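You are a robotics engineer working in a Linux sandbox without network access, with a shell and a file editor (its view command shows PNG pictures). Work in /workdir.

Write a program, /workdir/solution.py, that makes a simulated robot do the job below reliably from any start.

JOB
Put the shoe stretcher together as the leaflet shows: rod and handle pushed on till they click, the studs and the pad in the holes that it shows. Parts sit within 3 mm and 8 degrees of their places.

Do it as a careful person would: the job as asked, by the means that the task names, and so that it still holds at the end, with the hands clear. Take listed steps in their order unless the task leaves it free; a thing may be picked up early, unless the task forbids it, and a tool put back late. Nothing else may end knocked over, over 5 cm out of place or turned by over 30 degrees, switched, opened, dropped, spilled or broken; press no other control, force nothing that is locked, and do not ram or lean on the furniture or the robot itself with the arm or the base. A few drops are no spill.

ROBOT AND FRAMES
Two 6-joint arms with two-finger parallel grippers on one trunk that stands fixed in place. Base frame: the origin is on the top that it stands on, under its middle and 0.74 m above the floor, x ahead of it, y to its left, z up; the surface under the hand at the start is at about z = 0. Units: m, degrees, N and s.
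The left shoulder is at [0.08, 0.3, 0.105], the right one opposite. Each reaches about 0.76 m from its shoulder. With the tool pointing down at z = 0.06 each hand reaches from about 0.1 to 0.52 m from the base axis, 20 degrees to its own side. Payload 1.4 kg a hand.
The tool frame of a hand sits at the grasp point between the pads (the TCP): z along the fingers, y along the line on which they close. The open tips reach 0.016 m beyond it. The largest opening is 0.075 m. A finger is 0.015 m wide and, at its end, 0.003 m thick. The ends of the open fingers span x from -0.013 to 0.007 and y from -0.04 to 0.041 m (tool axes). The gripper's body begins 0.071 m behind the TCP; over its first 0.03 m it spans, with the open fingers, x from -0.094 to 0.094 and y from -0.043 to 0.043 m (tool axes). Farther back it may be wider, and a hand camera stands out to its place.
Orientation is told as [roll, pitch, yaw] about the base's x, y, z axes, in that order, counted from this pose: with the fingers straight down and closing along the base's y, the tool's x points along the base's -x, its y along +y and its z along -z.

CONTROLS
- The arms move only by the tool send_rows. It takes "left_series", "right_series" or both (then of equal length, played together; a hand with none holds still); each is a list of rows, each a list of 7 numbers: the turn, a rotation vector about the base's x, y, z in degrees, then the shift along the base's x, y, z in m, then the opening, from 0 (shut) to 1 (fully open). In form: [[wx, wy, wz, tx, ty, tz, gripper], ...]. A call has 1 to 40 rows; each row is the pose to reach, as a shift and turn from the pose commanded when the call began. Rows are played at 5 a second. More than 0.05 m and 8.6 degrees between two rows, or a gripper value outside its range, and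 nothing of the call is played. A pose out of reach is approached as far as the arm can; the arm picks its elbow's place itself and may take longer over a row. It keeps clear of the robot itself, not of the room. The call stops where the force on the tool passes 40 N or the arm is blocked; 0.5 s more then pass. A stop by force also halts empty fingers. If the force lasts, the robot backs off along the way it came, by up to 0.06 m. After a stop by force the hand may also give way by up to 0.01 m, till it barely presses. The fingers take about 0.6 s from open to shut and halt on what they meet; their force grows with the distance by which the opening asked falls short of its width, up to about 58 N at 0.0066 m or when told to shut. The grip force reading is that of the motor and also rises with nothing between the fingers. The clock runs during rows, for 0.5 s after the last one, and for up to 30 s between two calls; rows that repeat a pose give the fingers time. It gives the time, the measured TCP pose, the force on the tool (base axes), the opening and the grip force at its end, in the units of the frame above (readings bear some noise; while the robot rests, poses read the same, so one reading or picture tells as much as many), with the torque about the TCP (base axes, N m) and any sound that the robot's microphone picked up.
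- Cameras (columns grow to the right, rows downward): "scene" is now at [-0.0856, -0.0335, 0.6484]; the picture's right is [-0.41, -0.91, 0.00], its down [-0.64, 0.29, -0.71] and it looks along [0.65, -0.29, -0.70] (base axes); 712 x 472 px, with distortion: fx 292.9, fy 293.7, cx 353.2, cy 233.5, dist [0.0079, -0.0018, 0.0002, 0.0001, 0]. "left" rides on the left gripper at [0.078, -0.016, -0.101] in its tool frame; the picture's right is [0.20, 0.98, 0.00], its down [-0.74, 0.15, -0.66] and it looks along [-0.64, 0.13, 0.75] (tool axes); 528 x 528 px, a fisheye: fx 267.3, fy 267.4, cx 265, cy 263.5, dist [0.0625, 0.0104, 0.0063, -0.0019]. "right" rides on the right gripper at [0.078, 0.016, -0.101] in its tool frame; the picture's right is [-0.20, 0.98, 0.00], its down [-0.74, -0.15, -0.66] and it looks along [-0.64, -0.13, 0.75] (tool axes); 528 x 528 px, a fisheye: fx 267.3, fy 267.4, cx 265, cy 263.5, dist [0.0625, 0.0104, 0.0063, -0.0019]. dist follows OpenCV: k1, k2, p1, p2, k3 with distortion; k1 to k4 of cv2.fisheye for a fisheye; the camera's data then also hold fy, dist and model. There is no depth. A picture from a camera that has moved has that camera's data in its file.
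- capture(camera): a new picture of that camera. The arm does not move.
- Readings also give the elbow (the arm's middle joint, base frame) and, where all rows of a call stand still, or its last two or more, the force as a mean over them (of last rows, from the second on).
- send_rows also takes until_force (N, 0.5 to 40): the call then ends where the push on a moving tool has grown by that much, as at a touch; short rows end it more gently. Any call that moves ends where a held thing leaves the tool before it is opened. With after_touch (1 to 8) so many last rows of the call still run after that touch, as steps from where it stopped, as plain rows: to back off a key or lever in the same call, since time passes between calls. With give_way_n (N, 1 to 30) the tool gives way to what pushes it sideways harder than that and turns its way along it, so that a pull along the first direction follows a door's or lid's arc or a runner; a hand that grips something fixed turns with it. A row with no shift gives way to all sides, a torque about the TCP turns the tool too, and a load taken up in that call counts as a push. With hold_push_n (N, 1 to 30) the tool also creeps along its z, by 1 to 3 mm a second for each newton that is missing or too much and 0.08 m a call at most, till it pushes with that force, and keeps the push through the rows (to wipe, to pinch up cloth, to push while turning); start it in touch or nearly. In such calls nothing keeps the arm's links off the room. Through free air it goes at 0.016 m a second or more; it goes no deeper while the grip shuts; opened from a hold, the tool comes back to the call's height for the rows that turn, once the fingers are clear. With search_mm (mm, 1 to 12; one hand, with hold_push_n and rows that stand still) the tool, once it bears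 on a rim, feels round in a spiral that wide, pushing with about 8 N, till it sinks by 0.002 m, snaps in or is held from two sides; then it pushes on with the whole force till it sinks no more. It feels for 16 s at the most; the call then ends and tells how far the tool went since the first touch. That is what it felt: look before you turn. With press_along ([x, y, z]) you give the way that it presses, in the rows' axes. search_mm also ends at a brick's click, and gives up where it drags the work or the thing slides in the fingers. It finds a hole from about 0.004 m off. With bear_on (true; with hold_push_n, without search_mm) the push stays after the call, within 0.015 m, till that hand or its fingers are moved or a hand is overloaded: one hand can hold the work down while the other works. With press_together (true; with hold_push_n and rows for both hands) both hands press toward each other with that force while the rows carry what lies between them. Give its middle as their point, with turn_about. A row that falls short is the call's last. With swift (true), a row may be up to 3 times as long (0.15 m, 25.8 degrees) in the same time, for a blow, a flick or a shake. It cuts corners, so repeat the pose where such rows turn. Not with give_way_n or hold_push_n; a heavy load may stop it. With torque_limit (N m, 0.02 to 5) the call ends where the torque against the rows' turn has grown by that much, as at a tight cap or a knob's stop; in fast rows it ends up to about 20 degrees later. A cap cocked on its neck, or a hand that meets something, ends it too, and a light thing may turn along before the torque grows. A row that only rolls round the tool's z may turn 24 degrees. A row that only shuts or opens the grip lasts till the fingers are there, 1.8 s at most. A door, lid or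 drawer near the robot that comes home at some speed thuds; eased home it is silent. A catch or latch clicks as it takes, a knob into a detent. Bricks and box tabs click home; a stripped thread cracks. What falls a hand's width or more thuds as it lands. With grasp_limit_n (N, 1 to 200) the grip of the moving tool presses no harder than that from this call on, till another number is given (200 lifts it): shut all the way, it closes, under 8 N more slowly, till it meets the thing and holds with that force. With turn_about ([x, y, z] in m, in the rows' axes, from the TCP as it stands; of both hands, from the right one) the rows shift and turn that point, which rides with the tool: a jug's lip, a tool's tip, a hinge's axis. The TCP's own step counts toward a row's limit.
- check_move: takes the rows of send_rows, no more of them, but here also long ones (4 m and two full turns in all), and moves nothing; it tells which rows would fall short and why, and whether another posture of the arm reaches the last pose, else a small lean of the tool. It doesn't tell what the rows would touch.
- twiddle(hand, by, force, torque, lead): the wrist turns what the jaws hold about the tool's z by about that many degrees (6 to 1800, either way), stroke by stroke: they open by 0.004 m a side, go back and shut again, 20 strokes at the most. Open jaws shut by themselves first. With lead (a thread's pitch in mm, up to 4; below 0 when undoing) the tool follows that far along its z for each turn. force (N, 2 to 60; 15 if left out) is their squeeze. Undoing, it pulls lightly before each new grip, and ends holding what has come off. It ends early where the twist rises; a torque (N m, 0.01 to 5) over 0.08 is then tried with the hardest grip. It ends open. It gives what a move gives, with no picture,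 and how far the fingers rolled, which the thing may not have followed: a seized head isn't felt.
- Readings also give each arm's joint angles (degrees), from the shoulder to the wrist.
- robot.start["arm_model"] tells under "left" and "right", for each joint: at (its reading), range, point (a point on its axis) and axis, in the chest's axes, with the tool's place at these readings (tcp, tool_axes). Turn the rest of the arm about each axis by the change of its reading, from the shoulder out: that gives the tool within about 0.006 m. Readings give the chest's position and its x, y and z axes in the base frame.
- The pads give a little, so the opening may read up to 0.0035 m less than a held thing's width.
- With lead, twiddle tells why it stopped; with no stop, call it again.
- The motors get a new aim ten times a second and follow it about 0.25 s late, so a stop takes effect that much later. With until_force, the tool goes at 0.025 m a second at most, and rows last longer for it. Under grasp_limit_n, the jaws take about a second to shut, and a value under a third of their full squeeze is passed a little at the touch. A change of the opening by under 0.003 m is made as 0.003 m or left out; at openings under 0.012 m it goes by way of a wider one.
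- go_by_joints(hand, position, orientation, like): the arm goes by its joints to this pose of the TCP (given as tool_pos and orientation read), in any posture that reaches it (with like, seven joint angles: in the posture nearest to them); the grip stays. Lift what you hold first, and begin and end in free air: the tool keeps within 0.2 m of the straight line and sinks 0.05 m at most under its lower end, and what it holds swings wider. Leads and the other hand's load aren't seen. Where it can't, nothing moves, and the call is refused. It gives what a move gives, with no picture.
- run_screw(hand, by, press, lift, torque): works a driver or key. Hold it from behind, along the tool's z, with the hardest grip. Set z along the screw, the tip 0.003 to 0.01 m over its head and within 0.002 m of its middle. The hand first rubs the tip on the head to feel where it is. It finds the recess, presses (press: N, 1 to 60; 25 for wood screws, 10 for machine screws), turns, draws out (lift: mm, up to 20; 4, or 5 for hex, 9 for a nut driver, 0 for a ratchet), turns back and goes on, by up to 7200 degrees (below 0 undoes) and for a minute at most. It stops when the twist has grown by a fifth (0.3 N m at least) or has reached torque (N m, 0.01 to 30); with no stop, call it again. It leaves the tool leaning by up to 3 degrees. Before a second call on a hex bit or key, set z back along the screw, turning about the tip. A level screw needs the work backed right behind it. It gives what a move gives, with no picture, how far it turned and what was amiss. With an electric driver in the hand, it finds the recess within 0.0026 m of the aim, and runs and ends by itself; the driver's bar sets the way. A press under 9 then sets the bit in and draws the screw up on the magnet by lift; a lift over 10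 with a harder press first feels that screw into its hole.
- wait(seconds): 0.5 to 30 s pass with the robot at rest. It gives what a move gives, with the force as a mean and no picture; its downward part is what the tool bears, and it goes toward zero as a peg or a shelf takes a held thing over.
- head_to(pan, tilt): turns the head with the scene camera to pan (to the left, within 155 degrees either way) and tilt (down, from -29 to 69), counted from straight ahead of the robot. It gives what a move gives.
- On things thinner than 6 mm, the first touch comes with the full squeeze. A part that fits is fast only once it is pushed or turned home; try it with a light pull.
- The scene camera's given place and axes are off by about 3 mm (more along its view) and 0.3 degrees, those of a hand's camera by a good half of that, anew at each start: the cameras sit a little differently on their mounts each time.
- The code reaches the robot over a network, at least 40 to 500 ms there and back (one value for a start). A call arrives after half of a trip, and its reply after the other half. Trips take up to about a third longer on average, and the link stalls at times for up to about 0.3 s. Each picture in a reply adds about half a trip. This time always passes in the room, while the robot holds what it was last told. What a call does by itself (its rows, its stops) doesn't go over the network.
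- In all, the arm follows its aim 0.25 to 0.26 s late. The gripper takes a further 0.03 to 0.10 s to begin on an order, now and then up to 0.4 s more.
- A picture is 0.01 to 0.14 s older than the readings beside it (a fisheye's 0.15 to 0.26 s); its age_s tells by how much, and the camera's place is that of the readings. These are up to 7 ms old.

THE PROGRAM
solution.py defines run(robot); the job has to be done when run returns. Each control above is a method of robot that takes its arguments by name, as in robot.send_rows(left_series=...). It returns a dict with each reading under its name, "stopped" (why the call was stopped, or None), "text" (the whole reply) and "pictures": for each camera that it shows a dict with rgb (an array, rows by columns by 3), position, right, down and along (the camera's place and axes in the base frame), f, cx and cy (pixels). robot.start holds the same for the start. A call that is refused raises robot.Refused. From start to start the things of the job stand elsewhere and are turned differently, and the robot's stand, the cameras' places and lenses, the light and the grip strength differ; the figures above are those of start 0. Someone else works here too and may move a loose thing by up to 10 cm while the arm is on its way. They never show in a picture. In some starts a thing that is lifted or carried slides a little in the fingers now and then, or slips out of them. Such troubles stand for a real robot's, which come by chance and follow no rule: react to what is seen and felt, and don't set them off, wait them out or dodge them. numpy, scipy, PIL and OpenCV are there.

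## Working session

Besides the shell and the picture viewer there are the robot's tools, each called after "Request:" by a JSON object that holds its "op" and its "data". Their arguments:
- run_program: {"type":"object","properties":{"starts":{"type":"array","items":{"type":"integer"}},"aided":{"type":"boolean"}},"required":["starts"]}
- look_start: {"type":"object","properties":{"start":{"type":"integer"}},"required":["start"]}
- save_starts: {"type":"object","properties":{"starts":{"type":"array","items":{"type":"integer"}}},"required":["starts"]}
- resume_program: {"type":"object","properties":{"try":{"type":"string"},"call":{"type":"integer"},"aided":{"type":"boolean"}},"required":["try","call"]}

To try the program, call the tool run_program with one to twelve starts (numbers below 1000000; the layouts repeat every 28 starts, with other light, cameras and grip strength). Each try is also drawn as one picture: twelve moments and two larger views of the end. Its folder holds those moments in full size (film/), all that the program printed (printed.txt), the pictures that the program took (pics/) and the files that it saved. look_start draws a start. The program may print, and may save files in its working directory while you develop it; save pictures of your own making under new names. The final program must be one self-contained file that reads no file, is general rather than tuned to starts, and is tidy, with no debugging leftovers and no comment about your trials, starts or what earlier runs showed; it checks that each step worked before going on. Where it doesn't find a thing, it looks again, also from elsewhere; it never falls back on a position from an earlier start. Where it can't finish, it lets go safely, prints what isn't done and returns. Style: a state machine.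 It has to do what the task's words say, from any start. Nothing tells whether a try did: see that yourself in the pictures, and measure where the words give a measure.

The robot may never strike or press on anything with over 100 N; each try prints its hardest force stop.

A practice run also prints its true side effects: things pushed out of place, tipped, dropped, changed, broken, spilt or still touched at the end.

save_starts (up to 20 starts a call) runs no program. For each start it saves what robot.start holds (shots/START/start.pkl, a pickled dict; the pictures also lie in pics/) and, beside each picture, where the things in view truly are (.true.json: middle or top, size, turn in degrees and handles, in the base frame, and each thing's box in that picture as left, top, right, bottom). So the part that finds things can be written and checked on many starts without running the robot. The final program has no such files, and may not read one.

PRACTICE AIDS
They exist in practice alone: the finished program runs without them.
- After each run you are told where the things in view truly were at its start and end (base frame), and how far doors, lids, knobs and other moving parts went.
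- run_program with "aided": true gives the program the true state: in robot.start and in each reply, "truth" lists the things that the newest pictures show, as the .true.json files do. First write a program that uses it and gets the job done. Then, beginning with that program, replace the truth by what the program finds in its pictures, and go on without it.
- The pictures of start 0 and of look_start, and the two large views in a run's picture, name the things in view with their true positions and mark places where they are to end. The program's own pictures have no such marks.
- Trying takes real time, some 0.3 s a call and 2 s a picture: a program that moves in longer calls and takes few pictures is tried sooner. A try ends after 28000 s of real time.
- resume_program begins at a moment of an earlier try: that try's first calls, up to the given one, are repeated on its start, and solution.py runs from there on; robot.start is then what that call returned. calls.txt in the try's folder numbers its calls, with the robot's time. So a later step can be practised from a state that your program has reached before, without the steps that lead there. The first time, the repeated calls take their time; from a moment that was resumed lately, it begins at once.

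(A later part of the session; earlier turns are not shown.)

```bash
cd /workdir && cat src/d_motion.py
```

```text
# ---------------------------------------------------------------- moving

OTHER = {"left": "right", "right": "left"}
JOINT_MARGIN = 2 * DEG
ROW_LENGTH, ROW_TURN = 0.035, 6.5 * DEG
TRAVEL_GAP = 0.025
WRIST_OUT = 0.09  # nearer to the first joint's axis, the tool's pose hardly tells that joint's angle
MOST_LEAN = 29 * DEG  # an arm whose joint lies farther off its aim stops as blocked
MOST_BIAS = np.array([1.5, 2, 2, 4, 4, 4]) * DEG  # a joint that rests farther off is held back by something
# A joint sticks anywhere near its aim. Shaking the aim, ever less, leaves the joint in the middle.
SHAKE = np.array([0.6, 1.5, -1.3, 1.2, 1.2, 1.2]) * DEG
FADING = [1, -0.9, 0.8, -0.7, 0.6, -0.52, 0.44, -0.36, 0.28, -0.2, 0.1, 0, 0]


class Trouble(Exception):
    """A step did not go as planned."""


class Crowding(Trouble):
    """The robot keeps its arms from coming any nearer to each other."""


class Obstacles:
    """All that an arm and its load must not touch. berth: how many times wider a gap to the other arm has to be."""

    def __init__(self, world, side, ignore=(), extra=(), berth=1):
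        self.world, self.side = world, side
        self.load = [(solid, world.relative(name, side)) for name in world.load(side) if name not in ignore
                     for solid in SHAPES[name] if solid.opaque]
        solids = [(None, solid, np.eye(4)) for solid in (TABLE, *STAND)] + [(None, *entry) for entry in extra]
        solids += [(name, solid, pose) for name, solid, pose in world.placed_solids()
                   if solid.opaque and name not in (*ignore, side + " arm") and world.root(name) != side]
        self.planes = [solid.planes @ inverse(pose) - [0, 0, 0, solid.margin] for _, solid, pose in solids]
        self.probes = [carry(pose, solid.probes) for _, solid, pose in solids]
        self.margins = [solid.margin for _, solid, _ in solids]
        self.weights = np.array([1 / berth if name in (OTHER[side], OTHER[side] + " arm") else 1 for name, _, _ in solids])
        self.all_planes = np.vstack(self.planes)
        self.firsts = np.cumsum([0] + [len(planes) for planes in self.planes[:-1]])

    def solids_gap(self, solids, enough):
        """The least distance of the placed solids from the obstacles, or `enough`."""
        centres = np.array([[*carry(pose, solid.centre), 1] for solid, pose in solids])
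        least = np.maximum.reduceat(centres @ self.all_planes.T, self.firsts, axis=1)
        least -= np.array([[solid.radius + solid.margin] for solid, _ in solids])
        result = enough
        for i, j in zip(*np.nonzero(least * self.weights < enough)):
            solid, pose = solids[i]
            planes = self.planes[j] @ pose
            gap = (solid.probes @ planes[:, :3].T + planes[:, 3]).max(1).min() - solid.margin
            if (gap - solid.radius) * self.weights[j] < result:
                inner = solid.clearance(carry(inverse(pose), self.probes[j])).min()
                result = min(result, min(gap, inner - solid.margin - self.margins[j]) * self.weights[j])
        return result

    def gap(self, q, opening, enough=TRAVEL_GAP):
        """The least distance of the arm, its hand and its load from anything, or `enough`."""
        hand, limbs = self.world.hand_at(self.side, q), arm_solids(self.world.true_chain(self.side, q))
        solids = [(solid, hand @ pose) for solid, pose in hand_solids(self.side, opening) + self.load]
        points = np.vstack([carry(pose, solid.corners) for solid, pose in solids])
        own = min(solid.clearance(carry(inverse(pose), points)).min() for solid, pose in limbs[:2])
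        return min(own + 0.01, self.solids_gap(solids + limbs[2:], enough))


def wrist_out(side, q):
    chain = Chain(side, q)
    return np.cross(chain.points[4] - chain.points[0], chain.axes[1])[2]


def is_sound(side, q):
    """Whether a posture is one to plan with."""
    return joint_room(q).min() >= JOINT_MARGIN and wrist_out(side, q) >= WRIST_OUT


def dense(side, corners, length=ROW_LENGTH, angle=ROW_TURN):
    """Joint angles along straight lines from corner to corner, in short steps; without the first corner."""
    path = []
    for start, end in zip(corners, corners[1:]):
        tools = [Chain(side, q).tool for q in np.linspace(start, end, 7)]
        steps = max(max(np.linalg.norm(step[3:]) / length, np.linalg.norm(step[:3]) / angle)
                    for step in map(step_between, tools, tools[1:]))
        path += list(np.linspace(start, end, 2 + int(6 * steps))[1:])
    return path


def find_route(obstacles, start, goal, opening, room, dice):
    """Corners of a way that leaves all things `room`, less only near its ends; or None."""
    side = obstacles.side
    ends = [(Chain(side, q).tool[:3, 3], obstacles.gap(q, opening) - 1.5 * MM) for q in (start, goal)]
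    least_out = min(WRIST_OUT, *(wrist_out(side, q) - 2 * MM for q in (start, goal)))

    def is_free(corners):
        path = dense(side, corners, 0.015, 5 * DEG)[:-1]
        for i in sorted(range(len(path)), key=lambda i: i % 5):
            ways = [(np.linalg.norm(Chain(side, path[i]).tool[:3, 3] - end), gap) for end, gap in ends]
            need = min(room, *(0.2 * way + (gap if way < 0.03 else max(gap, -4 * MM)) for way, gap in ways))
            if wrist_out(side, path[i]) < least_out or obstacles.gap(path[i], opening, need) < need:
                return False
        return True

    def raised(q, angle):
        return q - angle * np.eye(6)[1]

    if is_free([start, goal]):
        return [start, goal]
    for first, last in ((3, 3), (6, 6), (12, 12), (0, 15), (15, 0), (22, 22)):
        corners = [start, raised(start, first * DEG), raised(goal, last * DEG), goal]
        if is_free(corners):
            return corners
    reached = [[start]], [[goal]]
    for attempt in range(300):
        near, far = reached[attempt % 2], reached[1 - attempt % 2]
        way = near[dice.integers(len(near))]
        corner = way[-1] + dice.normal(0, 18 * DEG, 6) * dice.uniform(0.2, 1.3)
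        corner += dice.uniform(0, 0.4) * (far[0][0] - way[-1])
        if is_sound(side, corner) and obstacles.gap(corner, opening) >= room and is_free([way[-1], corner]):
            near.append(way + [corner])
            for rest in sorted(far, key=lambda other: len(other) + np.abs(other[-1] - corner).sum())[:2]:
                if is_free([corner, rest[-1]]):
                    corners = near[-1] + rest[::-1]
                    return corners[::-1] if attempt % 2 else corners
    return None


def lean_for(world, side, q, force, point):
    """By how much an arm that stays at q has to be aimed past it to exert `force` at `point`."""
    return world.true_chain(side, q).torques(force, point) / STIFFNESS


def bearable(q, lean):
    return np.abs(lean).max() <= MOST_LEAN and joint_room(q + lean).min() > 0


def arms_gap(commands):
    """The least distance of the arms at a pair of commands: the robot keeps them apart where they are aimed."""
    chains = {side: Chain(side, commands[side]) for side in SIDES}
    limbs = {side: arm_solids(chains[side])[1:] for side in SIDES}
    gaps = []
    for side, chain in chains.items():
        solids = [(solid, chain.tool @ pose) for solid, pose in hand_solids(side, 0.03)] + limbs[side]
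        points = np.vstack([carry(pose, solid.probes) for solid, pose in solids])
        gaps += [limb.clearance(carry(inverse(pose), points)).min() for limb, pose in limbs[OTHER[side]]]
    return min(gaps)


class Rig:
    """The robot's controls, in terms of the world model.

    An arm's command is the sum of three sets of joint angles. aim: where it is to rest. bias: what
    makes up for its sag. lean: what makes it exert a force. width: that of a hand's load.
    """

    def __init__(self, robot):
        self.robot, self.world = robot, World(robot.start)
        self.aim, self.command = dict(self.world.joints), dict(self.world.joints)
        self.bias = {side: np.zeros(6) for side in SIDES}
        self.lean = {side: np.zeros(6) for side in SIDES}
        self.asked_opening = {side: MAX_OPENING for side in SIDES}
        self.width = {side: 0.0 for side in SIDES}
        self.shakes = {side: 0 for side in SIDES}
        self.clicks = 0
        self.dice = np.random.default_rng(0)

    def call(self, control, **arguments):
        try:
            reply = getattr(self.robot, control)(**arguments)
        except self.robot.Refused as refusal:
            raise Trouble(f"{control} was refused: {refusal}") from None
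        if "left_tool_pos" in reply:
            self.world.take_readings(reply)
        self.clicks += any(word in str(reply.get("heard")) for word in ("snap", "click"))
        return reply

    def dropper(self):
        """The hand whose fingers have shut on nothing since they took hold, or None."""
        return next((side for side in SIDES if self.width[side] and self.world.opening[side] < self.width[side] - 4.5 * MM), None)

    def rows(self, side, commands):
        start = Chain(side, self.command[side]).tool
        grip = float(np.clip(self.asked_opening[side] / MAX_OPENING, 0, 1))
        steps = [step_between(start, Chain(side, q).tool) for q in commands]
        return [[*map(float, step[:3] / DEG), *map(float, step[3:]), grip] for step in steps]

    def send(self, commands):
        """Sends equally many joint commands to both arms, in as many calls as it takes."""
        lead = max(len(dense(side, [self.command[side], commands[side][0]])) for side in SIDES)
        commands = {side: [*np.linspace(self.command[side], way[0], lead + 1)[1:], *way[1:]] for side, way in commands.items()}
        count = 40 if max(np.ptp(way, axis=0).max() for way in commands.values()) < 50 * DEG else 22
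        reply = self.call("send_rows", **{side + "_series": self.rows(side, commands[side][:count]) for side in SIDES})
        stopped, short = reply["stopped"], re.findall(r"(\w+) hand out of reach.*?row (\d+).*?short by ([\d.]+) m", reply["text"])
        before, self.command = self.command, {side: commands[side][:count][-1] for side in SIDES}
        if short:
            self.fall_short({side: [before[side], *commands[side]] for side in SIDES}, short)
        if stopped:
            self.command = dict(self.world.joints)
        # A fork that the toe block leaves also counts as a grip that is lost; that is no reason to stop.
        if short or self.dropper() or (stopped and "left the tool" not in stopped):
            for side in SIDES:
                leaning = self.lean[side].any() and not stopped
                self.lean[side] = (self.command[side] - self.bias[side] - self.aim[side]) * leaning
                self.aim[side] = self.command[side] - self.bias[side] - self.lean[side]
            if "other arm" in reply["text"]:
                raise Crowding("the arms are in each other's way")
            raise Trouble(stopped or ("a pose is out of reach" if short else "a part has left the fingers"))
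        if stopped:
            count = int(re.search(r"row (\d+)", stopped).group(1)) - 1
        if count < len(commands["left"]):
            self.send({side: way[count:] for side, way in commands.items()})

    def fall_short(self, commands, reports):
        """Takes back the commands to where a call ended that did not reach a row. reports: (side, row, metres)."""
        row = min(int(report[1]) for report in reports)
        self.command = {side: commands[side][row] for side in SIDES}
        for side, _, metres in reports:
            start, end = commands[side][row - 1:row + 1]
            length = np.linalg.norm((Chain(side, end).tool - Chain(side, start).tool)[:3, 3])
            self.command[side] = end + (start - end) * min(float(metres) / max(length, MM), 1)

    def play(self, side, path):
        """Takes an arm's aim through a path of joint angles."""
        paths = {side: path, OTHER[side]: [self.aim[OTHER[side]]] * len(path)}
        self.aim[side] = path[-1]
        self.send({arm: [q + self.bias[arm] + self.lean[arm] for q in paths[arm]] for arm in SIDES})

    def set_opening(self, side, opening):
        self.asked_opening[side], self.width[side] = opening, 0.0
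        self.play(side, [self.aim[side]] * 5)

    def exert(self, leans, aims=()):
        """Changes the arms' leans, and with them their aims, little by little."""
        self.lean.update(leans)
        self.aim.update(aims)
        goals = {side: self.aim[side] + self.bias[side] + self.lean[side] for side in SIDES}
        count = 2 + int(max(np.abs(goals[side] - self.command[side]).max() for side in SIDES) / (2 * DEG))
        self.send({side: [*np.linspace(self.command[side], goal, count)[1:], goal] for side, goal in goals.items()})

    def relax(self, sides=SIDES):
        leaning = [side for side in sides if self.lean[side].any()]
        if leaning:
            self.exert({side: np.zeros(6) for side in leaning})
        for side in leaning:
            self.world.loosen_arm(side, 0.3)

    def joints_for(self, side, *tools):
        """The joint angles for the first of some poses that is within reach."""
        for tool in tools:
            q = self.world.joints_for(side, tool)
            if joint_room(q).min() >= (JOINT_MARGIN / 2 if tool is tools[-1] else JOINT_MARGIN):
                return q
        raise Trouble(f"the {side} hand can't reach its goal")

    def travel(self, side, goal):
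        """Goes round all things to the joint angles `goal`."""
        world = self.world
        opening = world.opening[side] if self.width[side] else max(world.opening[side], self.asked_opening[side])
        for room, berth in ((TRAVEL_GAP, 2), (TRAVEL_GAP / 2, 3.5), (TRAVEL_GAP / 2, 2), (TRAVEL_GAP / 5, 4), (TRAVEL_GAP / 5, 1)):
            corners = find_route(Obstacles(world, side, berth=berth), world.joints[side], goal, opening, room, self.dice)
            if corners:
                self.shakes[side] = 0
                return self.play(side, dense(side, [self.aim[side]] + corners[1:], room + 0.01) + [goal] * 3)
        raise Trouble(f"no free way for the {side} hand")

    def line(self, side, tools, step):
        """The path along which the hand goes straight from its aim to one pose after the other."""
        path = []
        for start, end in zip([self.world.hand_at(side, self.aim[side]), *tools], tools):
            way = step_between(start, end)
            count = 1 + int(max(np.linalg.norm(way[:3]) / (4 * DEG), np.linalg.norm(way[3:]) / step))
            path += [self.joints_for(side, nudged(start, way * (i + 1) / count)) for i in range(count)]
        return path

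    def move(self, side, *tools, step=0.012):
        path = self.line(side, tools, step)
        self.play(side, path + path[-1:] * 2)

    def settle(self, side, tool, strength=1.0):
        """Goes straight to a pose in free air, shakes the joints into place and learns their bias."""
        path = self.line(side, [tool], 0.012)
        self.shakes[side] = 1 if len(path) > 3 else self.shakes[side] + 1
        self.play(side, path + [path[-1] + k * strength * SHAKE for k in FADING])
        change = (self.aim[side] - self.world.joints[side]) * max(1 / self.shakes[side], 0.33)
        bias = np.clip(self.bias[side] + change, -MOST_BIAS, MOST_BIAS)
        self.aim[side], self.bias[side] = self.aim[side] + self.bias[side] - bias, bias

    def glide(self, side, *tools, step=1.5 * MM, strength=0.8):
        """Goes slowly straight through poses; the shaking keeps the joints from sticking and parts from jamming."""
        path = self.line(side, tools, step)
        shaken = [q + (-1) ** (len(path) - i) * strength * SHAKE for i, q in enumerate(path)]
        self.play(side, shaken + [path[-1] + k * strength * SHAKE for k in FADING[2:]])

    def capture(self, camera):
        picture = Picture(camera, self.call("capture", camera=camera)["pictures"][camera])
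        if camera in SIDES:
            self.world.learn_mount(picture)
        if self.world.is_known("board"):
            self.world.balance(picture)
        return picture
```

```bash
cd /workdir && cat src/e_plan.py
```

```text
# ---------------------------------------------------------------- planning

HOVER = 0.06  # the hand comes straight along its fingers from this far off
LIFT = 0.025
SHORT = 4 * MM  # the fingers need room beside a stud until it is this near its seat
FORK_OPENING = 0.056
LEAST_GAP = 0.5 * MM
CAMERA_ROOM = 0.012  # a part that slips in the fingers takes the camera far off its planned way
BERTH = 0.035  # the robot lets its arms come about so near to each other
REGRIP_COST = 3.0
SQUEEZE = 24
RACK_WAY, HOOK_PLAY = 0.03, 8 * MM
HAND_CORNERS = box((0.09, -0.09), (-0.03, 0.03), (-0.07,))
STAGES = [(0.13, 0.03), (0.13, 0.1), (0.19, 0.02), (0.19, 0.07), (0.25, 0.05), (0.19, 0.115), (0.07, 0.11), (0.0, 0.11)]


def backed_off(tool, distance):
    return tool @ shift(0, 0, -distance)


def raised(tool, height):
    return shift(0, 0, height) @ tool


def awkwardness(world, side, tools):
    """The cost of tool poses: for a leaning hand, joints near their limits and a stretched elbow."""
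    room = joint_room(world.rough_joints(side, tools))
    cost = (np.maximum(1 - room / (12 * DEG), 0) ** 2).sum(-1) + 2 * np.maximum(1 - room[..., 2] / (45 * DEG), 0)
    cost += (np.arccos(np.clip(-tools[..., 2, 2], -1, 1)) / (55 * DEG)) ** 2 + (tools[..., 2, 1] / 0.5) ** 2
    lowest = tools[..., 2, 3] + (tools[..., 2, :3] @ HAND_CORNERS.T).min(-1)
    return np.where((room.min(-1) > JOINT_MARGIN) & (lowest > -0.01), cost, np.inf)


def tightness(obstacles, tools, opening, room=4 * MM):
    """The cost of the least gap that the hand leaves in any of the poses."""
    gap = room
    for tool in tools:
        q = obstacles.world.joints_for(obstacles.side, tool)
        gap = obstacles.gap(q, opening, gap) if is_sound(obstacles.side, q) else 0
        if gap < LEAST_GAP:
            return math.inf
    return 0.5 * (1 - gap / room)


def cheapest(costs, extra_cost):
    """The (cost, index) that is least once extra_cost(index), which is slow and never below 0, is added."""
    best = (math.inf, None)
    for index in np.argsort(costs):
        if costs[index] >= best[0]:
            break
        best = min(best, (costs[index] + extra_cost(index), index), key=lambda entry: entry[0])
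    return best


def likeness(grip, other):
    """1 for grips from the same direction, fading to 0 for others."""
    return math.exp(-(np.linalg.norm(turn_between(grip.tool, other.tool)) / (20 * DEG)) ** 2)


def holding_lean(world, side, q, push):
    """The fork's lean against a push. It presses along its fingers, so that the mat's friction takes a share."""
    force = 0.8 * push * world.pose("toe")[:3, 0] - max(10, 4 + 0.55 * push) * EZ
    return lean_for(world, side, q, force, carry(world.hand_at(side, q), TIP_LENGTH * EZ))


def plan_fork(world, side):
    """The tool's pose in the toe block's frame at which the fingers stand like a fork before its nose."""
    toe, obstacles = world.pose("toe"), Obstacles(world, side, (*world.load(side), OTHER[side], OTHER[side] + " arm"))
    options = list(itertools.product(np.arange(-65, 66, 5) * DEG, (0, 1)))
    forks = np.array([shift(-0.139, 0, TIP_HALF_WIDTH * math.sin(abs(pitch)) - 0.020) @ turn(pitch * EY) @ FINGERS_DOWN
                      @ turn(flip * math.pi * EZ) @ shift(0, 0, -TIP_LENGTH) for pitch, flip in options])
    tools = np.stack([toe @ forks, backed_off(toe @ forks, HOVER)], axis=1)
    costs = awkwardness(world, side, tools).max(1) + [((pitch + 45 * DEG) / (22 * DEG)) ** 2 + flip for pitch, flip in options]

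    def extra_cost(index):
        q = world.joints_for(side, tools[index, 0])
        return tightness(obstacles, tools[index], MAX_OPENING) + 3 * (not bearable(q, holding_lean(world, side, q, 30)))

    index = cheapest(costs, extra_cost)[1]
    return None if index is None else forks[index]


def plan_view(world, side, point, shunned=()):
    """(cost, joint angles) for a good look at a point, from elsewhere than the `shunned` camera places."""
    outward = heading(point - SHOULDER[side])
    options = list(itertools.product(np.arange(-60, 61, 20) * DEG, np.arange(0, 61, 15) * DEG, (0.12, 0.17, 0.24, 0.32)))
    tools = np.array([backed_off(shift(point) @ turn((outward + yaw) * EZ) @ turn(-pitch * EY) @ FINGERS_DOWN, distance)
                      for yaw, pitch, distance in options])
    eyes = (tools @ world.hand_camera(side))[:, :3, 3]
    costs = awkwardness(world, side, tools) + [0.3 * yaw ** 2 + 8 * distance for yaw, _, distance in options]
    costs += 3 * np.maximum(0.4 - (eyes - point)[:, 2] / np.linalg.norm(eyes - point, axis=1), 0)
    for place in shunned:
        costs += 3 * (np.linalg.norm(eyes - place, axis=1) < 0.08)
    obstacles = Obstacles(world, side, berth=2)
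    blinds = [entry for entry in world.placed_solids() if entry[0] in ("leaflet", OTHER[side], OTHER[side] + " arm")]

    def extra_cost(index):
        q = world.joints_for(side, tools[index])
        free = is_sound(side, q) and obstacles.gap(q, MAX_OPENING, 0.035) >= 0.035
        return 0 if free and not world.hidden(point[None], eyes[index], blinds)[0] else math.inf

    cost, index = cheapest(costs, extra_cost)
    return cost, None if index is None else world.joints_for(side, tools[index])


def room_to_draw(world):
    """How far the board can be slid along its length toward the robot."""
    obstacles = Obstacles(world, "left", [*world.family("board"), "right", "right arm"])
    board = [(SHAPES["board"][1], raised(world.pose("board"), 4 * MM) @ shift(-way, 0, 0)) for way in np.arange(0, 0.1, 0.005)]
    return 0.005 * max(len(list(itertools.takewhile(lambda entry: obstacles.solids_gap([entry], 3 * MM) >= 3 * MM, board))) - 1, 0)


def plan_hook(world):
    """(side, tool pose in the rack's frame) that has a hand's shut fingers just behind the rod's nearer cradle."""
    rack, obstacles = world.pose("rack"), {side: Obstacles(world, side) for side in SIDES}
    options = [(side, shift(-0.043 + HOOK_PLAY + TIP_HALF_WIDTH, -0.0093, 0.013) @ turn(pitch * EY) @ FINGERS_DOWN
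                @ shift(0, 0, -TIP_LENGTH)) for side in SIDES for pitch in np.arange(-10, 21, 10) * DEG]
    tools = [rack @ np.array([tool, shift(-RACK_WAY - HOOK_PLAY, 0, HOVER) @ tool]) for _, tool in options]
    costs = np.array([awkwardness(world, side, ends).max() for (side, _), ends in zip(options, tools)])
    index = cheapest(costs, lambda index: tightness(obstacles[options[index][0]], tools[index], 0))[1]
    return None if index is None else options[index]


def squeezing_force(board, side, squeeze, push):
    return push * board[:3, 0] + squeeze * board[:3, 1] * (1 if side == "right" else -1)


def plan_squeeze(world, distance):
    """For each hand the pose, in the board's frame, at which its shut fingers touch the board's long edge."""
    board, ways = world.pose("board"), (0, distance / 2, distance)
    options = list(itertools.product(np.arange(-0.26, 0.1, 0.02), np.arange(-40, 41, 10) * DEG))
    poses = {side: np.array([shift(x, sign * (BOARD_WIDTH / 2 + 4 * MM), TIP_HALF_WIDTH * math.sin(abs(pitch)) - 0.0075)
                             @ turn(pitch * EY) @ FINGERS_DOWN @ shift(0, 0, -TIP_LENGTH) for x, pitch in options])
             for side, sign in zip(SIDES, (1, -1))}
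    tools = {side: np.stack([board @ shift(way, 0, 0) @ poses[side] for way in ways], axis=1) for side in SIDES}
    costs = sum(awkwardness(world, side, tools[side]).max(1) for side in SIDES) + [3 * abs(x) for x, _ in options]
    obstacles = {side: Obstacles(world, side, ["board", OTHER[side], OTHER[side] + " arm"]) for side in SIDES}

    def extra_cost(index):
        cost = 0
        for side in SIDES:
            ends = tools[side][index]
            cost += tightness(obstacles[side], [raised(tool, height) for tool in ends for height in (0.004, HOVER)], 0)
            for tool in ends:
                q, force = world.joints_for(side, tool), squeezing_force(board, side, SQUEEZE, 10 * np.sign(distance))
                cost += 2 * (not bearable(q, lean_for(world, side, q, force, carry(tool, TIP_LENGTH * EZ))))
        return cost

    index = cheapest(costs, extra_cost)[1]
    return None if index is None else {side: poses[side][index] for side in SIDES}


class Leg:
    """One carry of a part: the hand, the grip, the twin that is gripped, and where the part goes.

    goal: its pose on the mat in the board's frame or, if it `mounts`, its twin at the seat.
    fork: where the other hand has to stand meanwhile, or None.
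    """

    def __init__(self, side, grip, twin, goal, mounts, fork):
        self.side, self.grip, self.twin, self.goal, self.mounts, self.fork = side, grip, twin, goal, mounts, fork


class Table:
    """The costs of holding a part in each of some poses, by each hand and grip.

    They begin as lower bounds; the slow check for room is made only where it matters.
    """

    def __init__(self, world, poses, holds, sweep, extra_cost):
        self.poses, self.holds, self.sweep, self.extra_cost = np.array(poses), holds, sweep, extra_cost
        grips = np.array([grip.tool for _, grip in holds])
        self.costs = np.full((len(poses), len(holds)), np.inf)
        self.checked = np.zeros(self.costs.shape, bool)
        for side in SIDES:
            own = np.array([hand == side for hand, _ in holds])
            for row, pose in zip(self.costs, self.poses):
                row[own] = np.max([awkwardness(world, side, tools) for tools in sweep(pose @ grips[own])], axis=0)

    def check(self, place, hold):
        """Makes a cost exact; tells whether it was so already."""
        if self.checked[place, hold]:
            return True
        side, grip = self.holds[hold]
        self.costs[place, hold] += self.extra_cost(side, grip, self.sweep(self.poses[place] @ grip.tool))
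        self.checked[place, hold] = True
        return False


class Planner:
    """Finds the cheapest way of a part to its seat, with stops on the mat to take it anew if need be.

    held: the (side, grip) that has the part already. failed: the (side, grip) that are to be avoided.
    """

    def __init__(self, world, name, engaged=False, held=None, failed=()):
        self.world, self.name, self.part = world, name, PARTS[name]
        self.forks = {side: plan_fork(world, OTHER[side]) if self.part.on_rod else None for side in SIDES}
        self.obstacles = {side: Obstacles(world, side, (name, OTHER[side], OTHER[side] + " arm"), self.holder_solids(side))
                          for side in SIDES}
        self.seat = world.pose("toe") @ self.part.seat
        self.holds = list(itertools.product(SIDES, self.part.grips)) + [held] * (held is not None)
        self.efforts = np.array([grip.cost + sum(likeness(grip, other) for hand, other in failed if hand == side)
                                 for side, grip in self.holds])
        self.mount = Table(world, [self.seat @ twin for twin in self.part.twins], self.holds, self.mount_sweep, self.mount_cost)
        self.mount.costs[:, [not grip.mounts or (self.part.on_rod and self.forks[side] is None)
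                             for side, grip in self.holds]] = np.inf
        self.pick = self.mount if engaged else self.top_table([world.pose(name) @ twin for twin in self.part.twins], True)
        if held:
            self.pick.costs[:], self.pick.checked[:] = np.inf, True
            self.pick.costs[0, -1] = 0
        self.stage = None

    def holder_solids(self, side):
        if self.forks[side] is None:
            return []
        tool = self.world.pose("toe") @ self.forks[side]
        chain = self.world.true_chain(OTHER[side], self.world.joints_for(OTHER[side], tool))
        return [(solid, tool @ pose) for solid, pose in hand_solids(OTHER[side], FORK_OPENING)] + arm_solids(chain)

    def top_table(self, poses, given=False):
        """Where the part's pose or the grip is given and can't be chosen, the fingertips may have to touch the mat."""
        def extra_cost(side, grip, tools):
            cost = tightness(self.obstacles[side], tools, grip.opening(0.016))
            if math.isinf(cost) and (given or grip not in self.part.grips):
                height = 3 * MM if given else 6 * MM
                return 2 + tightness(self.obstacles[side], [raised(tool, height) for tool in tools], grip.opening(0.016))
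            return cost

        return Table(self.world, poses, self.holds, lambda tool: [tool, raised(tool, LIFT), backed_off(tool, HOVER)], extra_cost)

    def mount_sweep(self, tool):
        axis = self.seat[:3, 0]
        return [shift(axis * SHORT * (not self.part.on_rod)) @ tool, shift(axis * (self.part.entry + 0.012)) @ tool,
                backed_off(tool, 0.04)]

    def mount_cost(self, side, grip, tools):
        """Besides room, a mount needs reach to spare and a posture in which most of the part's push can be given."""
        world, other, obstacles = self.world, OTHER[side], self.obstacles[side]
        cost = tightness(obstacles, tools, grip.opening(0.008))
        if math.isinf(cost):
            return cost
        postures = [world.joints_for(side, tool) for tool in tools]
        q, lean = postures[0], lean_for(world, side, postures[0], -self.seat[:3, 0], self.seat[:3, 3])
        fork = world.joints_for(other, world.pose("toe") @ self.forks[side]) if self.part.on_rod else None

        def can_push(share):
            force = share * self.part.push
            if not (self.part.clicks and bearable(q, force * lean)):
                return bearable(q, force * lean)
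            return arms_gap({side: q + force * lean, other: fork + holding_lean(world, other, fork, force)}) > 0

        share = max(itertools.takewhile(can_push, (0.25, 0.5, 0.7, 0.8, 0.9, 1)), default=0)
        cameras = [(CAMERA_BLOCK, tool @ HAND_CAMERA[side]) for tool in tools[:2]]
        cost += 8 * (1 - share) + 1.5 * (1 - obstacles.solids_gap(cameras, CAMERA_ROOM) / CAMERA_ROOM)
        cost += 1.5 * (not is_sound(side, world.joints_for(side, raised(shift(0.01 * self.seat[:3, 0]) @ tools[1], 0.015))))
        if self.part.on_rod:
            cost += 4 * max(BERTH + 0.01 - min(arms_gap({side: q, other: fork}) for q in postures), 0) / 0.01
        return cost if share > 0.5 else math.inf

    def stages(self, rests):
        """The Table of the poses on the mat in which the part has room."""
        poses = [self.world.pose("board") @ shift(*place, 0) @ turn(yaw * DEG * EZ) @ rest
                 for place in STAGES for yaw in range(0, 360, 15) for rest in rests]
        gaps = [self.obstacles["left"].solids_gap(part_solids(self.name, raised(pose, 7 * MM)), 6 * MM) for pose in poses]
        return self.top_table([pose for pose, gap in zip(poses, gaps) if gap >= 6 * MM])

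    def chain(self, stops):
        """The cheapest way with so many stops, by the present costs: (cost, [(table, place, hold), ...])."""
        onward = [self.mount.costs.min(0) + self.efforts]
        for _ in range(stops):
            resting = (self.stage.costs + onward[-1]).min(1, keepdims=True) + REGRIP_COST
            onward.append((self.stage.costs + resting).min(0) + self.efforts)
        totals = self.pick.costs + onward.pop()
        place, hold = np.unravel_index(totals.argmin(), totals.shape)
        entries = [(self.pick, place, hold)]
        while onward:
            leaving = self.stage.costs + onward.pop()
            place = (self.stage.costs[:, hold] + leaving.min(1)).argmin()
            entries += [(self.stage, place, hold), (self.stage, place, leaving[place].argmin())]
            hold = entries[-1][2]
        return totals.min(), entries + [(self.mount, self.mount.costs[:, hold].argmin(), hold)]

    def first_leg(self):
        """The first Leg of the cheapest way, or None."""
        self.cost, self.entries = math.inf, None
        for stops in range(1 if self.pick is self.mount else 4):
            if self.cost < (stops + 0.5) * REGRIP_COST:
                break
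            if stops == 1:
                self.stage = self.stages(self.part.rests[:1 if is_usual(self.name, self.world.pose(self.name)) else None])
            while True:
                cost, entries = self.chain(stops)
                if cost >= self.cost:
                    break
                if all([table.check(place, hold) for table, place, hold in entries]):
                    self.cost, self.entries = cost, entries
        if self.entries is None:
            return None
        (_, twin, hold), (table, place, _) = self.entries[:2]
        mounts = table is self.mount
        goal = self.part.twins[place] if mounts else inverse(self.world.pose("board")) @ table.poses[place]
        side, grip = self.holds[hold]
        return Leg(side, grip, self.part.twins[twin], goal, mounts, self.forks[side] if mounts else None)

    def last_leg(self):
        """The Leg that sets a held part down on the mat with the side up that is up now, or None."""
        table = self.stages([lying(self.name, shift(-self.world.pose(self.name)[:3, 3]) @ self.world.pose(self.name))])
        while np.isfinite(table.costs[:, -1].min()):
            place = table.costs[:, -1].argmin()
            if table.check(place, -1):
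                return Leg(*self.holds[-1], np.eye(4), inverse(self.world.pose("board")) @ table.poses[place], False, None)
        return None
```

```bash
cd /workdir && cat src/f_job.py | head -340
```

```text
# ---------------------------------------------------------------- the job

PARKED = {"left": np.array([60, -15, 95, 75, 0, 0]) * DEG, "right": np.array([-60, -15, 95, 75, 0, 0]) * DEG}
LOOKOUTS = [(0.24, 0.06), (0.08, 0.06), (0.15, -0.1), (-0.1, -0.1), (-0.2, 0.08), (0.15, -0.22), (-0.1, -0.22)]
BEFORE_MOUTH, FORK_PLAY = 6 * MM, 6 * MM
# Where a mouth is felt for, beside where it is seen, and the ways of feeling: (depth, aside, aside).
TRIES = np.array([(0, 0), (0, 0), (0, 1.5), (0, -1.5), (1.5, 0), (-1.5, 0), (0, 3), (0, -3)]) * MM
STRAIGHT_ON = np.array([(-BEFORE_MOUTH, 0, 0), (12 * MM, 0, 0)])
ROUND_AND_ON = np.array([(3 + 4 * t, 4.5 * t * math.cos(15 * t), 4.5 * t * math.sin(15 * t)) for t in np.linspace(0, 1, 21)]
                        + [(8, 0, 0), (20, 0, 0)]) * MM
HOME, NEARLY_HOME = 2.5 * MM, 7 * MM  # the handle pushes the spacer and the heel block the rest of their way
MOST_SETBACKS, MOST_STEPS = 10, 500
FAR, TOO_FAR = 0.63, 0.665  # from both arms' feet: a part that is hard to take, and one that can't be taken


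class State(enum.Enum):
    """Each state is named after the method of Job that does its work and gives the next state."""

    SURVEY = "survey"
    CHOOSE = "choose"
    FIND = "find"
    PLAN = "plan"
    DRAW_BOARD = "draw_board"
    DRAW_RACK = "draw_rack"
    MAKE_ROOM = "make_room"
    TAKE = "take"
    PUT_DOWN = "put_down"
    LINE_UP = "line_up"
    ENGAGE = "engage"
    SEAT = "seat"
    LET_GO = "let_go"
    CHECK = "check"
    RECOVER = "recover"
    INSPECT = "inspect"
    RETURN_BOARD = "return_board"
    FINISH = "finish"
    GIVE_UP = "give_up"
    DONE = "done"


class Job:
    """name: the part in work. leg: its present carry. holder: the hand that backs the toe block.

    home: the parts that are on. crowded: those that the arms have no room to work at together.
    drawn: how far the board has been drawn toward the robot.
    """

    def __init__(self, robot):
        self.rig = Rig(robot)
        self.world, self.eyes = self.rig.world, Eyes(self.rig)
        self.home, self.clicked, self.crowded = set(), set(), set()
        self.name = self.leg = self.holder = self.fork = self.problem = None
        self.misses, self.drawn = 0, 0.0
        self.setbacks, self.failed = collections.Counter(), collections.defaultdict(list)

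    def run(self):
        state = State.SURVEY
        for count in itertools.count():
            if state is State.DONE:
                return
            state = self.step(State.GIVE_UP if count == MOST_STEPS else state)

    def step(self, state):
        try:
            return getattr(self, state.value)()
        except (Trouble, ValueError) as trouble:
            self.problem = trouble
            self.setbacks[self.name] += 1
            return State.RECOVER if self.setbacks[self.name] < MOST_SETBACKS else State.GIVE_UP

    # -- what the states share

    def look(self, side, *needed, fresh=()):
        self.eyes.look(side, fresh)
        for name in needed:
            if name in self.eyes.lost:
                raise Trouble(f"the {name} is not where it was")

    def seat_pose(self, name):
        return self.world.pose("toe") @ PARTS[name].seat

    def off_seat(self, name):
        """Where a part's mouth is, as seen from its seat: x is how far it has yet to go."""
        return carry(inverse(self.seat_pose(name)), self.world.pose(name)[:3, 3])

    def is_engaged(self, name):
        off, askew = self.off_seat(name), angle_between(self.world.pose(name)[:3, 0], self.seat_pose(name)[:3, 0])
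        return -0.01 < off[0] < PARTS[name].entry - 6 * MM and np.linalg.norm(off[1:]) < 8 * MM and askew < 20 * DEG

    def held(self):
        """The hand that has the part in work with its grip as it is now, or None."""
        if self.leg is None or self.world.root(self.name) is None:
            return None
        side, grip = self.leg.side, self.leg.grip
        mounts = grip.mounts and self.name not in self.eyes.lost
        mounts &= not PARTS[self.name].on_rod or self.setbacks[self.name] % 4 != 3
        return side, Grip(0, self.world.relative(side, self.name), grip.point, grip.width, mounts, grip.excess)

    def distance(self, name):
        """How far a part is from the nearer arm's foot."""
        middle = carry(self.world.pose(name), SHAPES[name][0].centre)
        return min(np.linalg.norm((middle - SHOULDER[side])[:2]) for side in SIDES)

    def goal(self, distance, aside=(0, 0)):
        """The hand's pose that holds the part a distance before its seat."""
        pose = self.seat_pose(self.name) @ shift(distance, *aside) @ self.leg.goal
        return pose @ inverse(self.world.relative(self.name, self.leg.side))

    def approach(self, side, target, tool, tolerance):
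        """Brings the open hand to the pose `tool` in a thing's frame, looking at the thing on the way."""
        rig, world = self.rig, self.world
        planned = world.pose(target) @ tool
        rig.travel(side, rig.joints_for(side, backed_off(planned, HOVER), backed_off(planned, 0.045)))
        self.look(side, target)
        if not self.eyes.total(self.eyes.matches, target).confirms():
            self.eyes.lost.add(target)
        for distance in (0.035, 0.018, 0, 0, 0, 0, 0):
            goal = world.pose(target) @ tool
            if target in self.eyes.lost or np.linalg.norm(goal[:3, 3] - planned[:3, 3]) > 0.02:
                raise Trouble(f"the {target} is not where it was")
            if (np.abs(carry(inverse(goal), world.pose(side)[:3, 3])) < tolerance).all():
                return
            rig.settle(side, backed_off(goal, distance), 1.0 if distance else 0.7)
            self.look(side)
        if np.linalg.norm(carry(inverse(goal), world.pose(side)[:3, 3])) > 4 * MM:
            raise Trouble(f"the {side} hand doesn't get to the {target}")

    def view(self, point, shunned=()):
        """Looks at a point with the hand that can do so best; tells whether one can."""
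        plans = [(*plan_view(self.world, side, point, shunned), side) for side in SIDES
                 if side != self.holder and not self.world.load(side)]
        cost, joints, side = min(plans, key=lambda plan: plan[0], default=(math.inf, None, None))
        if joints is not None:
            self.rig.travel(side, joints)
            self.look(side)
        return joints is not None

    def withdraw(self, side, opening, distance=0.04):
        self.rig.set_opening(side, opening)
        self.rig.move(side, backed_off(self.world.pose(side), distance))

    def hold_toe(self, side, fork):
        """Stands a hand's fingers before the toe block's nose, unless they stand there already."""
        rig, world = self.rig, self.world
        if self.holder == side and np.linalg.norm(carry(inverse(self.fork), world.relative(side, "toe")[:3, 3])) < 0.02:
            return
        self.leave_toe()
        rig.set_opening(side, MAX_OPENING)
        self.approach(side, "toe", fork, 2.5 * MM)
        self.holder, self.fork = side, fork
        rig.set_opening(side, FORK_OPENING)
        self.nudge_toe(0)
        self.look(side, "toe")

    def nudge_toe(self, distance):
        """Brings the fork up to the nose and pushes the toe block on by a distance."""
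        self.rig.glide(self.holder, self.world.pose("toe") @ shift(FORK_PLAY + distance, 0, 0) @ self.fork)
        self.world.bodies["toe"].local = self.world.bodies["toe"].local @ shift(distance, 0, 0)
        self.world.loosen("toe", 2 * SLID)

    def leave_toe(self):
        side, self.holder = self.holder, None
        if side:
            self.rig.relax([side])
            self.rig.set_opening(side, MAX_OPENING)
            self.rig.move(side, raised(backed_off(self.world.pose(side), 0.05), 0.02))
            self.world.loosen("toe", SLID)

    def park(self, side):
        if side == self.holder:
            self.leave_toe()
        if np.abs(self.world.joints[side] - PARKED[side]).max() > 8 * DEG:
            self.rig.travel(side, PARKED[side])

    def has_room_to_take(self):
        """Whether the part can be taken while the other hand stands at the toe block."""
        world, side, other = self.world, self.leg.side, OTHER[self.leg.side]
        tool, fork = world.pose(self.name) @ self.leg.grip.tool, world.joints_for(other, world.pose("toe") @ self.leg.fork)
        return self.name not in self.crowded and all(
            arms_gap({side: world.joints_for(side, backed_off(tool, way)), other: fork}) > BERTH + 0.01 for way in (0, HOVER))

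    def holder_lean(self, push):
        return {self.holder: holding_lean(self.world, self.holder, self.world.joints[self.holder], push)}

    def brace(self):
        """Has the fork press on the mat."""
        if self.leg.fork is not None and not self.rig.lean[self.holder].any():
            self.rig.exert(self.holder_lean(0))

    def look_at_work(self, touching=False):
        """Looks at the held part before its seat; a touch moves things and bends the arm."""
        world, side = self.world, self.leg.side
        world.loosen("toe", spread([0, 0, 0.4], [1.5, 0.5, 0]) * (1 if touching else 0.4))
        if touching:
            world.loosen("board", spread([0, 0, 0.03], [0.2, 0.2, 0]))
            world.loosen(self.name, spread(0.3, 0.1))
            world.loosen_arm(side, 0.5)
        self.look(side, self.name, "toe", fresh=[self.name] * touching)

    def look_from_aside(self):
        """A hand's own camera hardly tells how far off its load is, but that of the holding hand does."""
        prior, lost = self.world.snapshot(), set(self.eyes.lost)
        self.world.loosen(self.name, SLIPPED)
        self.eyes.look(self.leg.side, fresh=[self.name])
        self.world.loosen_arm(self.holder, 0.5)
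        self.eyes.look(self.holder)
        if not self.eyes.matches[self.name].confirms():
            self.world.restore(prior)
            self.eyes.lost = lost

    def has_slipped(self):
        """Whether the hand is so far off its planned place on the part that it has to be planned anew."""
        tool, planned = self.world.relative(self.leg.side, self.name), self.leg.grip.tool
        corners = [(0, 0, 0), HAND_CAMERA[self.leg.side][:3, 3]]
        return (np.linalg.norm(carry(tool, corners) - carry(planned, corners), axis=1) > [4 * MM, 7 * MM]).any()

    def has_clicked(self):
        if self.rig.clicks:
            self.clicked.add(self.name)
        return PARTS[self.name].clicks and self.name in self.clicked

    def push(self, side, part):
        """Pushes the part home, ever harder until it clicks, with the other hand against the toe block."""
        rig, world = self.rig, self.world
        seat = self.seat_pose(self.name)
        lean = lean_for(world, side, world.joints[side], -seat[:3, 0], seat[:3, 3])
        with contextlib.suppress(Trouble):  # a stop only ends the push; what it did is seen afterwards
            for force in np.arange(6, part.push + 1, 3) if part.clicks else [part.push]:
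                leans = {side: force * lean, **(self.holder_lean(force) if part.on_rod else {})}
                if self.has_clicked() or not all(bearable(world.joints[s], leans[s]) for s in leans):
                    break
                rig.exert(leans)
        rig.relax()

    def back_out(self):
        """Draws the held part straight back if it is at or past its mouth."""
        side, off, entry = self.leg.side, self.off_seat(self.name), PARTS[self.name].entry
        if -0.01 < off[0] < entry + 0.01 and np.linalg.norm(off[1:]) < 0.015:
            way = self.seat_pose(self.name)[:3, 0] * (entry + 0.012 - off[0])
            self.rig.glide(side, shift(way) @ self.world.pose(side), step=4 * MM)

    def bring_near(self):
        """Has the held part a little way before the place where it goes on."""
        side, entry = self.leg.side, PARTS[self.name].entry
        self.back_out()
        if np.linalg.norm(self.off_seat(self.name) - (entry + 0.012) * EX) > 0.02:
            tools = [raised(self.goal(entry + way * MM), height * MM) for way, height in ((15, 15), (14, 10), (12, 6))]
            self.rig.travel(side, self.rig.joints_for(side, *tools))
            self.look(side, self.name, "toe")

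    def lose(self, name):
        """Tells the model that a part has fallen somewhere."""
        self.world.attach(name, "board")
        self.world.loosen(name, LYING)
        self.eyes.lost.add(name)
        self.eyes.tumbled.add(name)
        self.home.discard(name)
        self.clicked.discard(name)

    def set_down_here(self):
        """The last resort for a held part: lowers it on to whatever is below and lets it go."""
        rig, world, name, side = self.rig, self.world, self.name, self.leg.side
        self.back_out()
        corners = np.vstack([carry(world.pose(name), solid.corners) for solid in SHAPES[name]])
        floor = floor_under(world, corners.mean(0))[2]
        with contextlib.suppress(Trouble):
            rig.glide(side, raised(world.pose(side), floor - corners[:, 2].min()), step=4 * MM)
        rig.set_opening(side, self.leg.grip.opening(0.018))
        self.lose(name)
        rig.move(side, backed_off(world.pose(side), 0.04))

    def slide_board(self, distance):
        """Squeezes the board between both hands and slides it along its length, pushing no harder than it takes."""
        rig, world = self.rig, self.world
        self.leave_toe()
        poses = plan_squeeze(world, distance)
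        if poses is None:
            raise Trouble("there is no room to take hold of the board")

        def beside(side, gap, height):
            return world.pose("board") @ shift(0, math.copysign(gap, poses[side][1, 3]), height) @ poses[side]

        for side in SIDES:
            rig.set_opening(side, 0)
            rig.travel(side, rig.joints_for(side, beside(side, 6 * MM, 0.04)))
            for height in (0.012, 0):
                self.look(side)
                rig.settle(side, beside(side, 4 * MM, height))
        first, tools = world.pose("board"), {side: beside(side, 0, 0) for side in SIDES}
        drawn, push, gone = self.drawn, 0, 0
        for _ in range(45):
            aim = shift(first[:3, 0] * (gone + np.clip(distance - gone, -0.008, 0.008)))
            aims = {side: rig.joints_for(side, aim @ tools[side]) for side in SIDES}
            rig.exert({side: lean_for(world, side, aims[side], squeezing_force(first, side, SQUEEZE, push),
                                      carry(aim @ tools[side], TIP_LENGTH * EZ)) for side in SIDES}, aims)
            step = np.mean([(world.pose(side) - tools[side])[:3, 3] @ first[:3, 0] for side in SIDES]) - gone
            world.bodies["board"].local = world.pose("board") @ shift(step, 0, 0)
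            world.loosen("board", spread([0, 0, 0.1], [1, 1, 0]) * abs(step) / (2 * MM))
            gone, self.drawn = gone + step, drawn - gone - step
            push = np.clip(push + math.copysign(1.5, distance) * (abs(step) < 4 * MM), -0.7 * SQUEEZE, 0.7 * SQUEEZE)
            if (distance - gone) * np.sign(distance) < 4 * MM:
                break
        rig.exert({side: np.zeros(6) for side in SIDES}, {side: world.joints[side] for side in SIDES})
        for side in SIDES:
            world.loosen_arm(side, 0.3)
            rig.move(side, raised(world.pose(side), 0.05))
            rig.set_opening(side, MAX_OPENING)
        for camera in ("scene", *SIDES):
            self.eyes.look(camera)
        self.drawn = drawn - carry(inverse(first), world.pose("board")[:3, 3])[0]
        if abs(drawn - self.drawn - distance) > 0.02:
            raise Trouble("the board doesn't slide")

    # -- the states

    def survey(self):
        """Finds the board with what is on it and learns how each hand's camera truly looks."""
        rig, world, eyes = self.rig, self.world, self.eyes
        picture = rig.capture("scene")
        board = find_board(world, picture)
        for pan in (-40, 0, 40, -80, 80):
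            if board is None:
                rig.call("head_to", pan=pan, tilt=50)
                picture = rig.capture("scene")
                board = find_board(world, picture)
        if board is None:
            self.problem = "the board is nowhere to be seen"
            return State.GIVE_UP
        world.place("board", None, board, spread([0, 0, 3], [10, 10, 0]))
        world.balance(picture)
        world.place("rack", "board", shift(0, -0.09, 0), 2 * SLID)
        world.place("toe", "board", shift(-0.068, 0.04, 0.024), 3 * SLID)
        for name, pose in ON_RACK.items():
            world.place(name, "rack", pose, spread(0.7, [1, 0.5, 0.4]))
        world.fit(picture, ["board", "rack", "toe"])
        eyes.lost.add("heel")
        eyes.look("scene")
        eyes.locate_leaflet()
```

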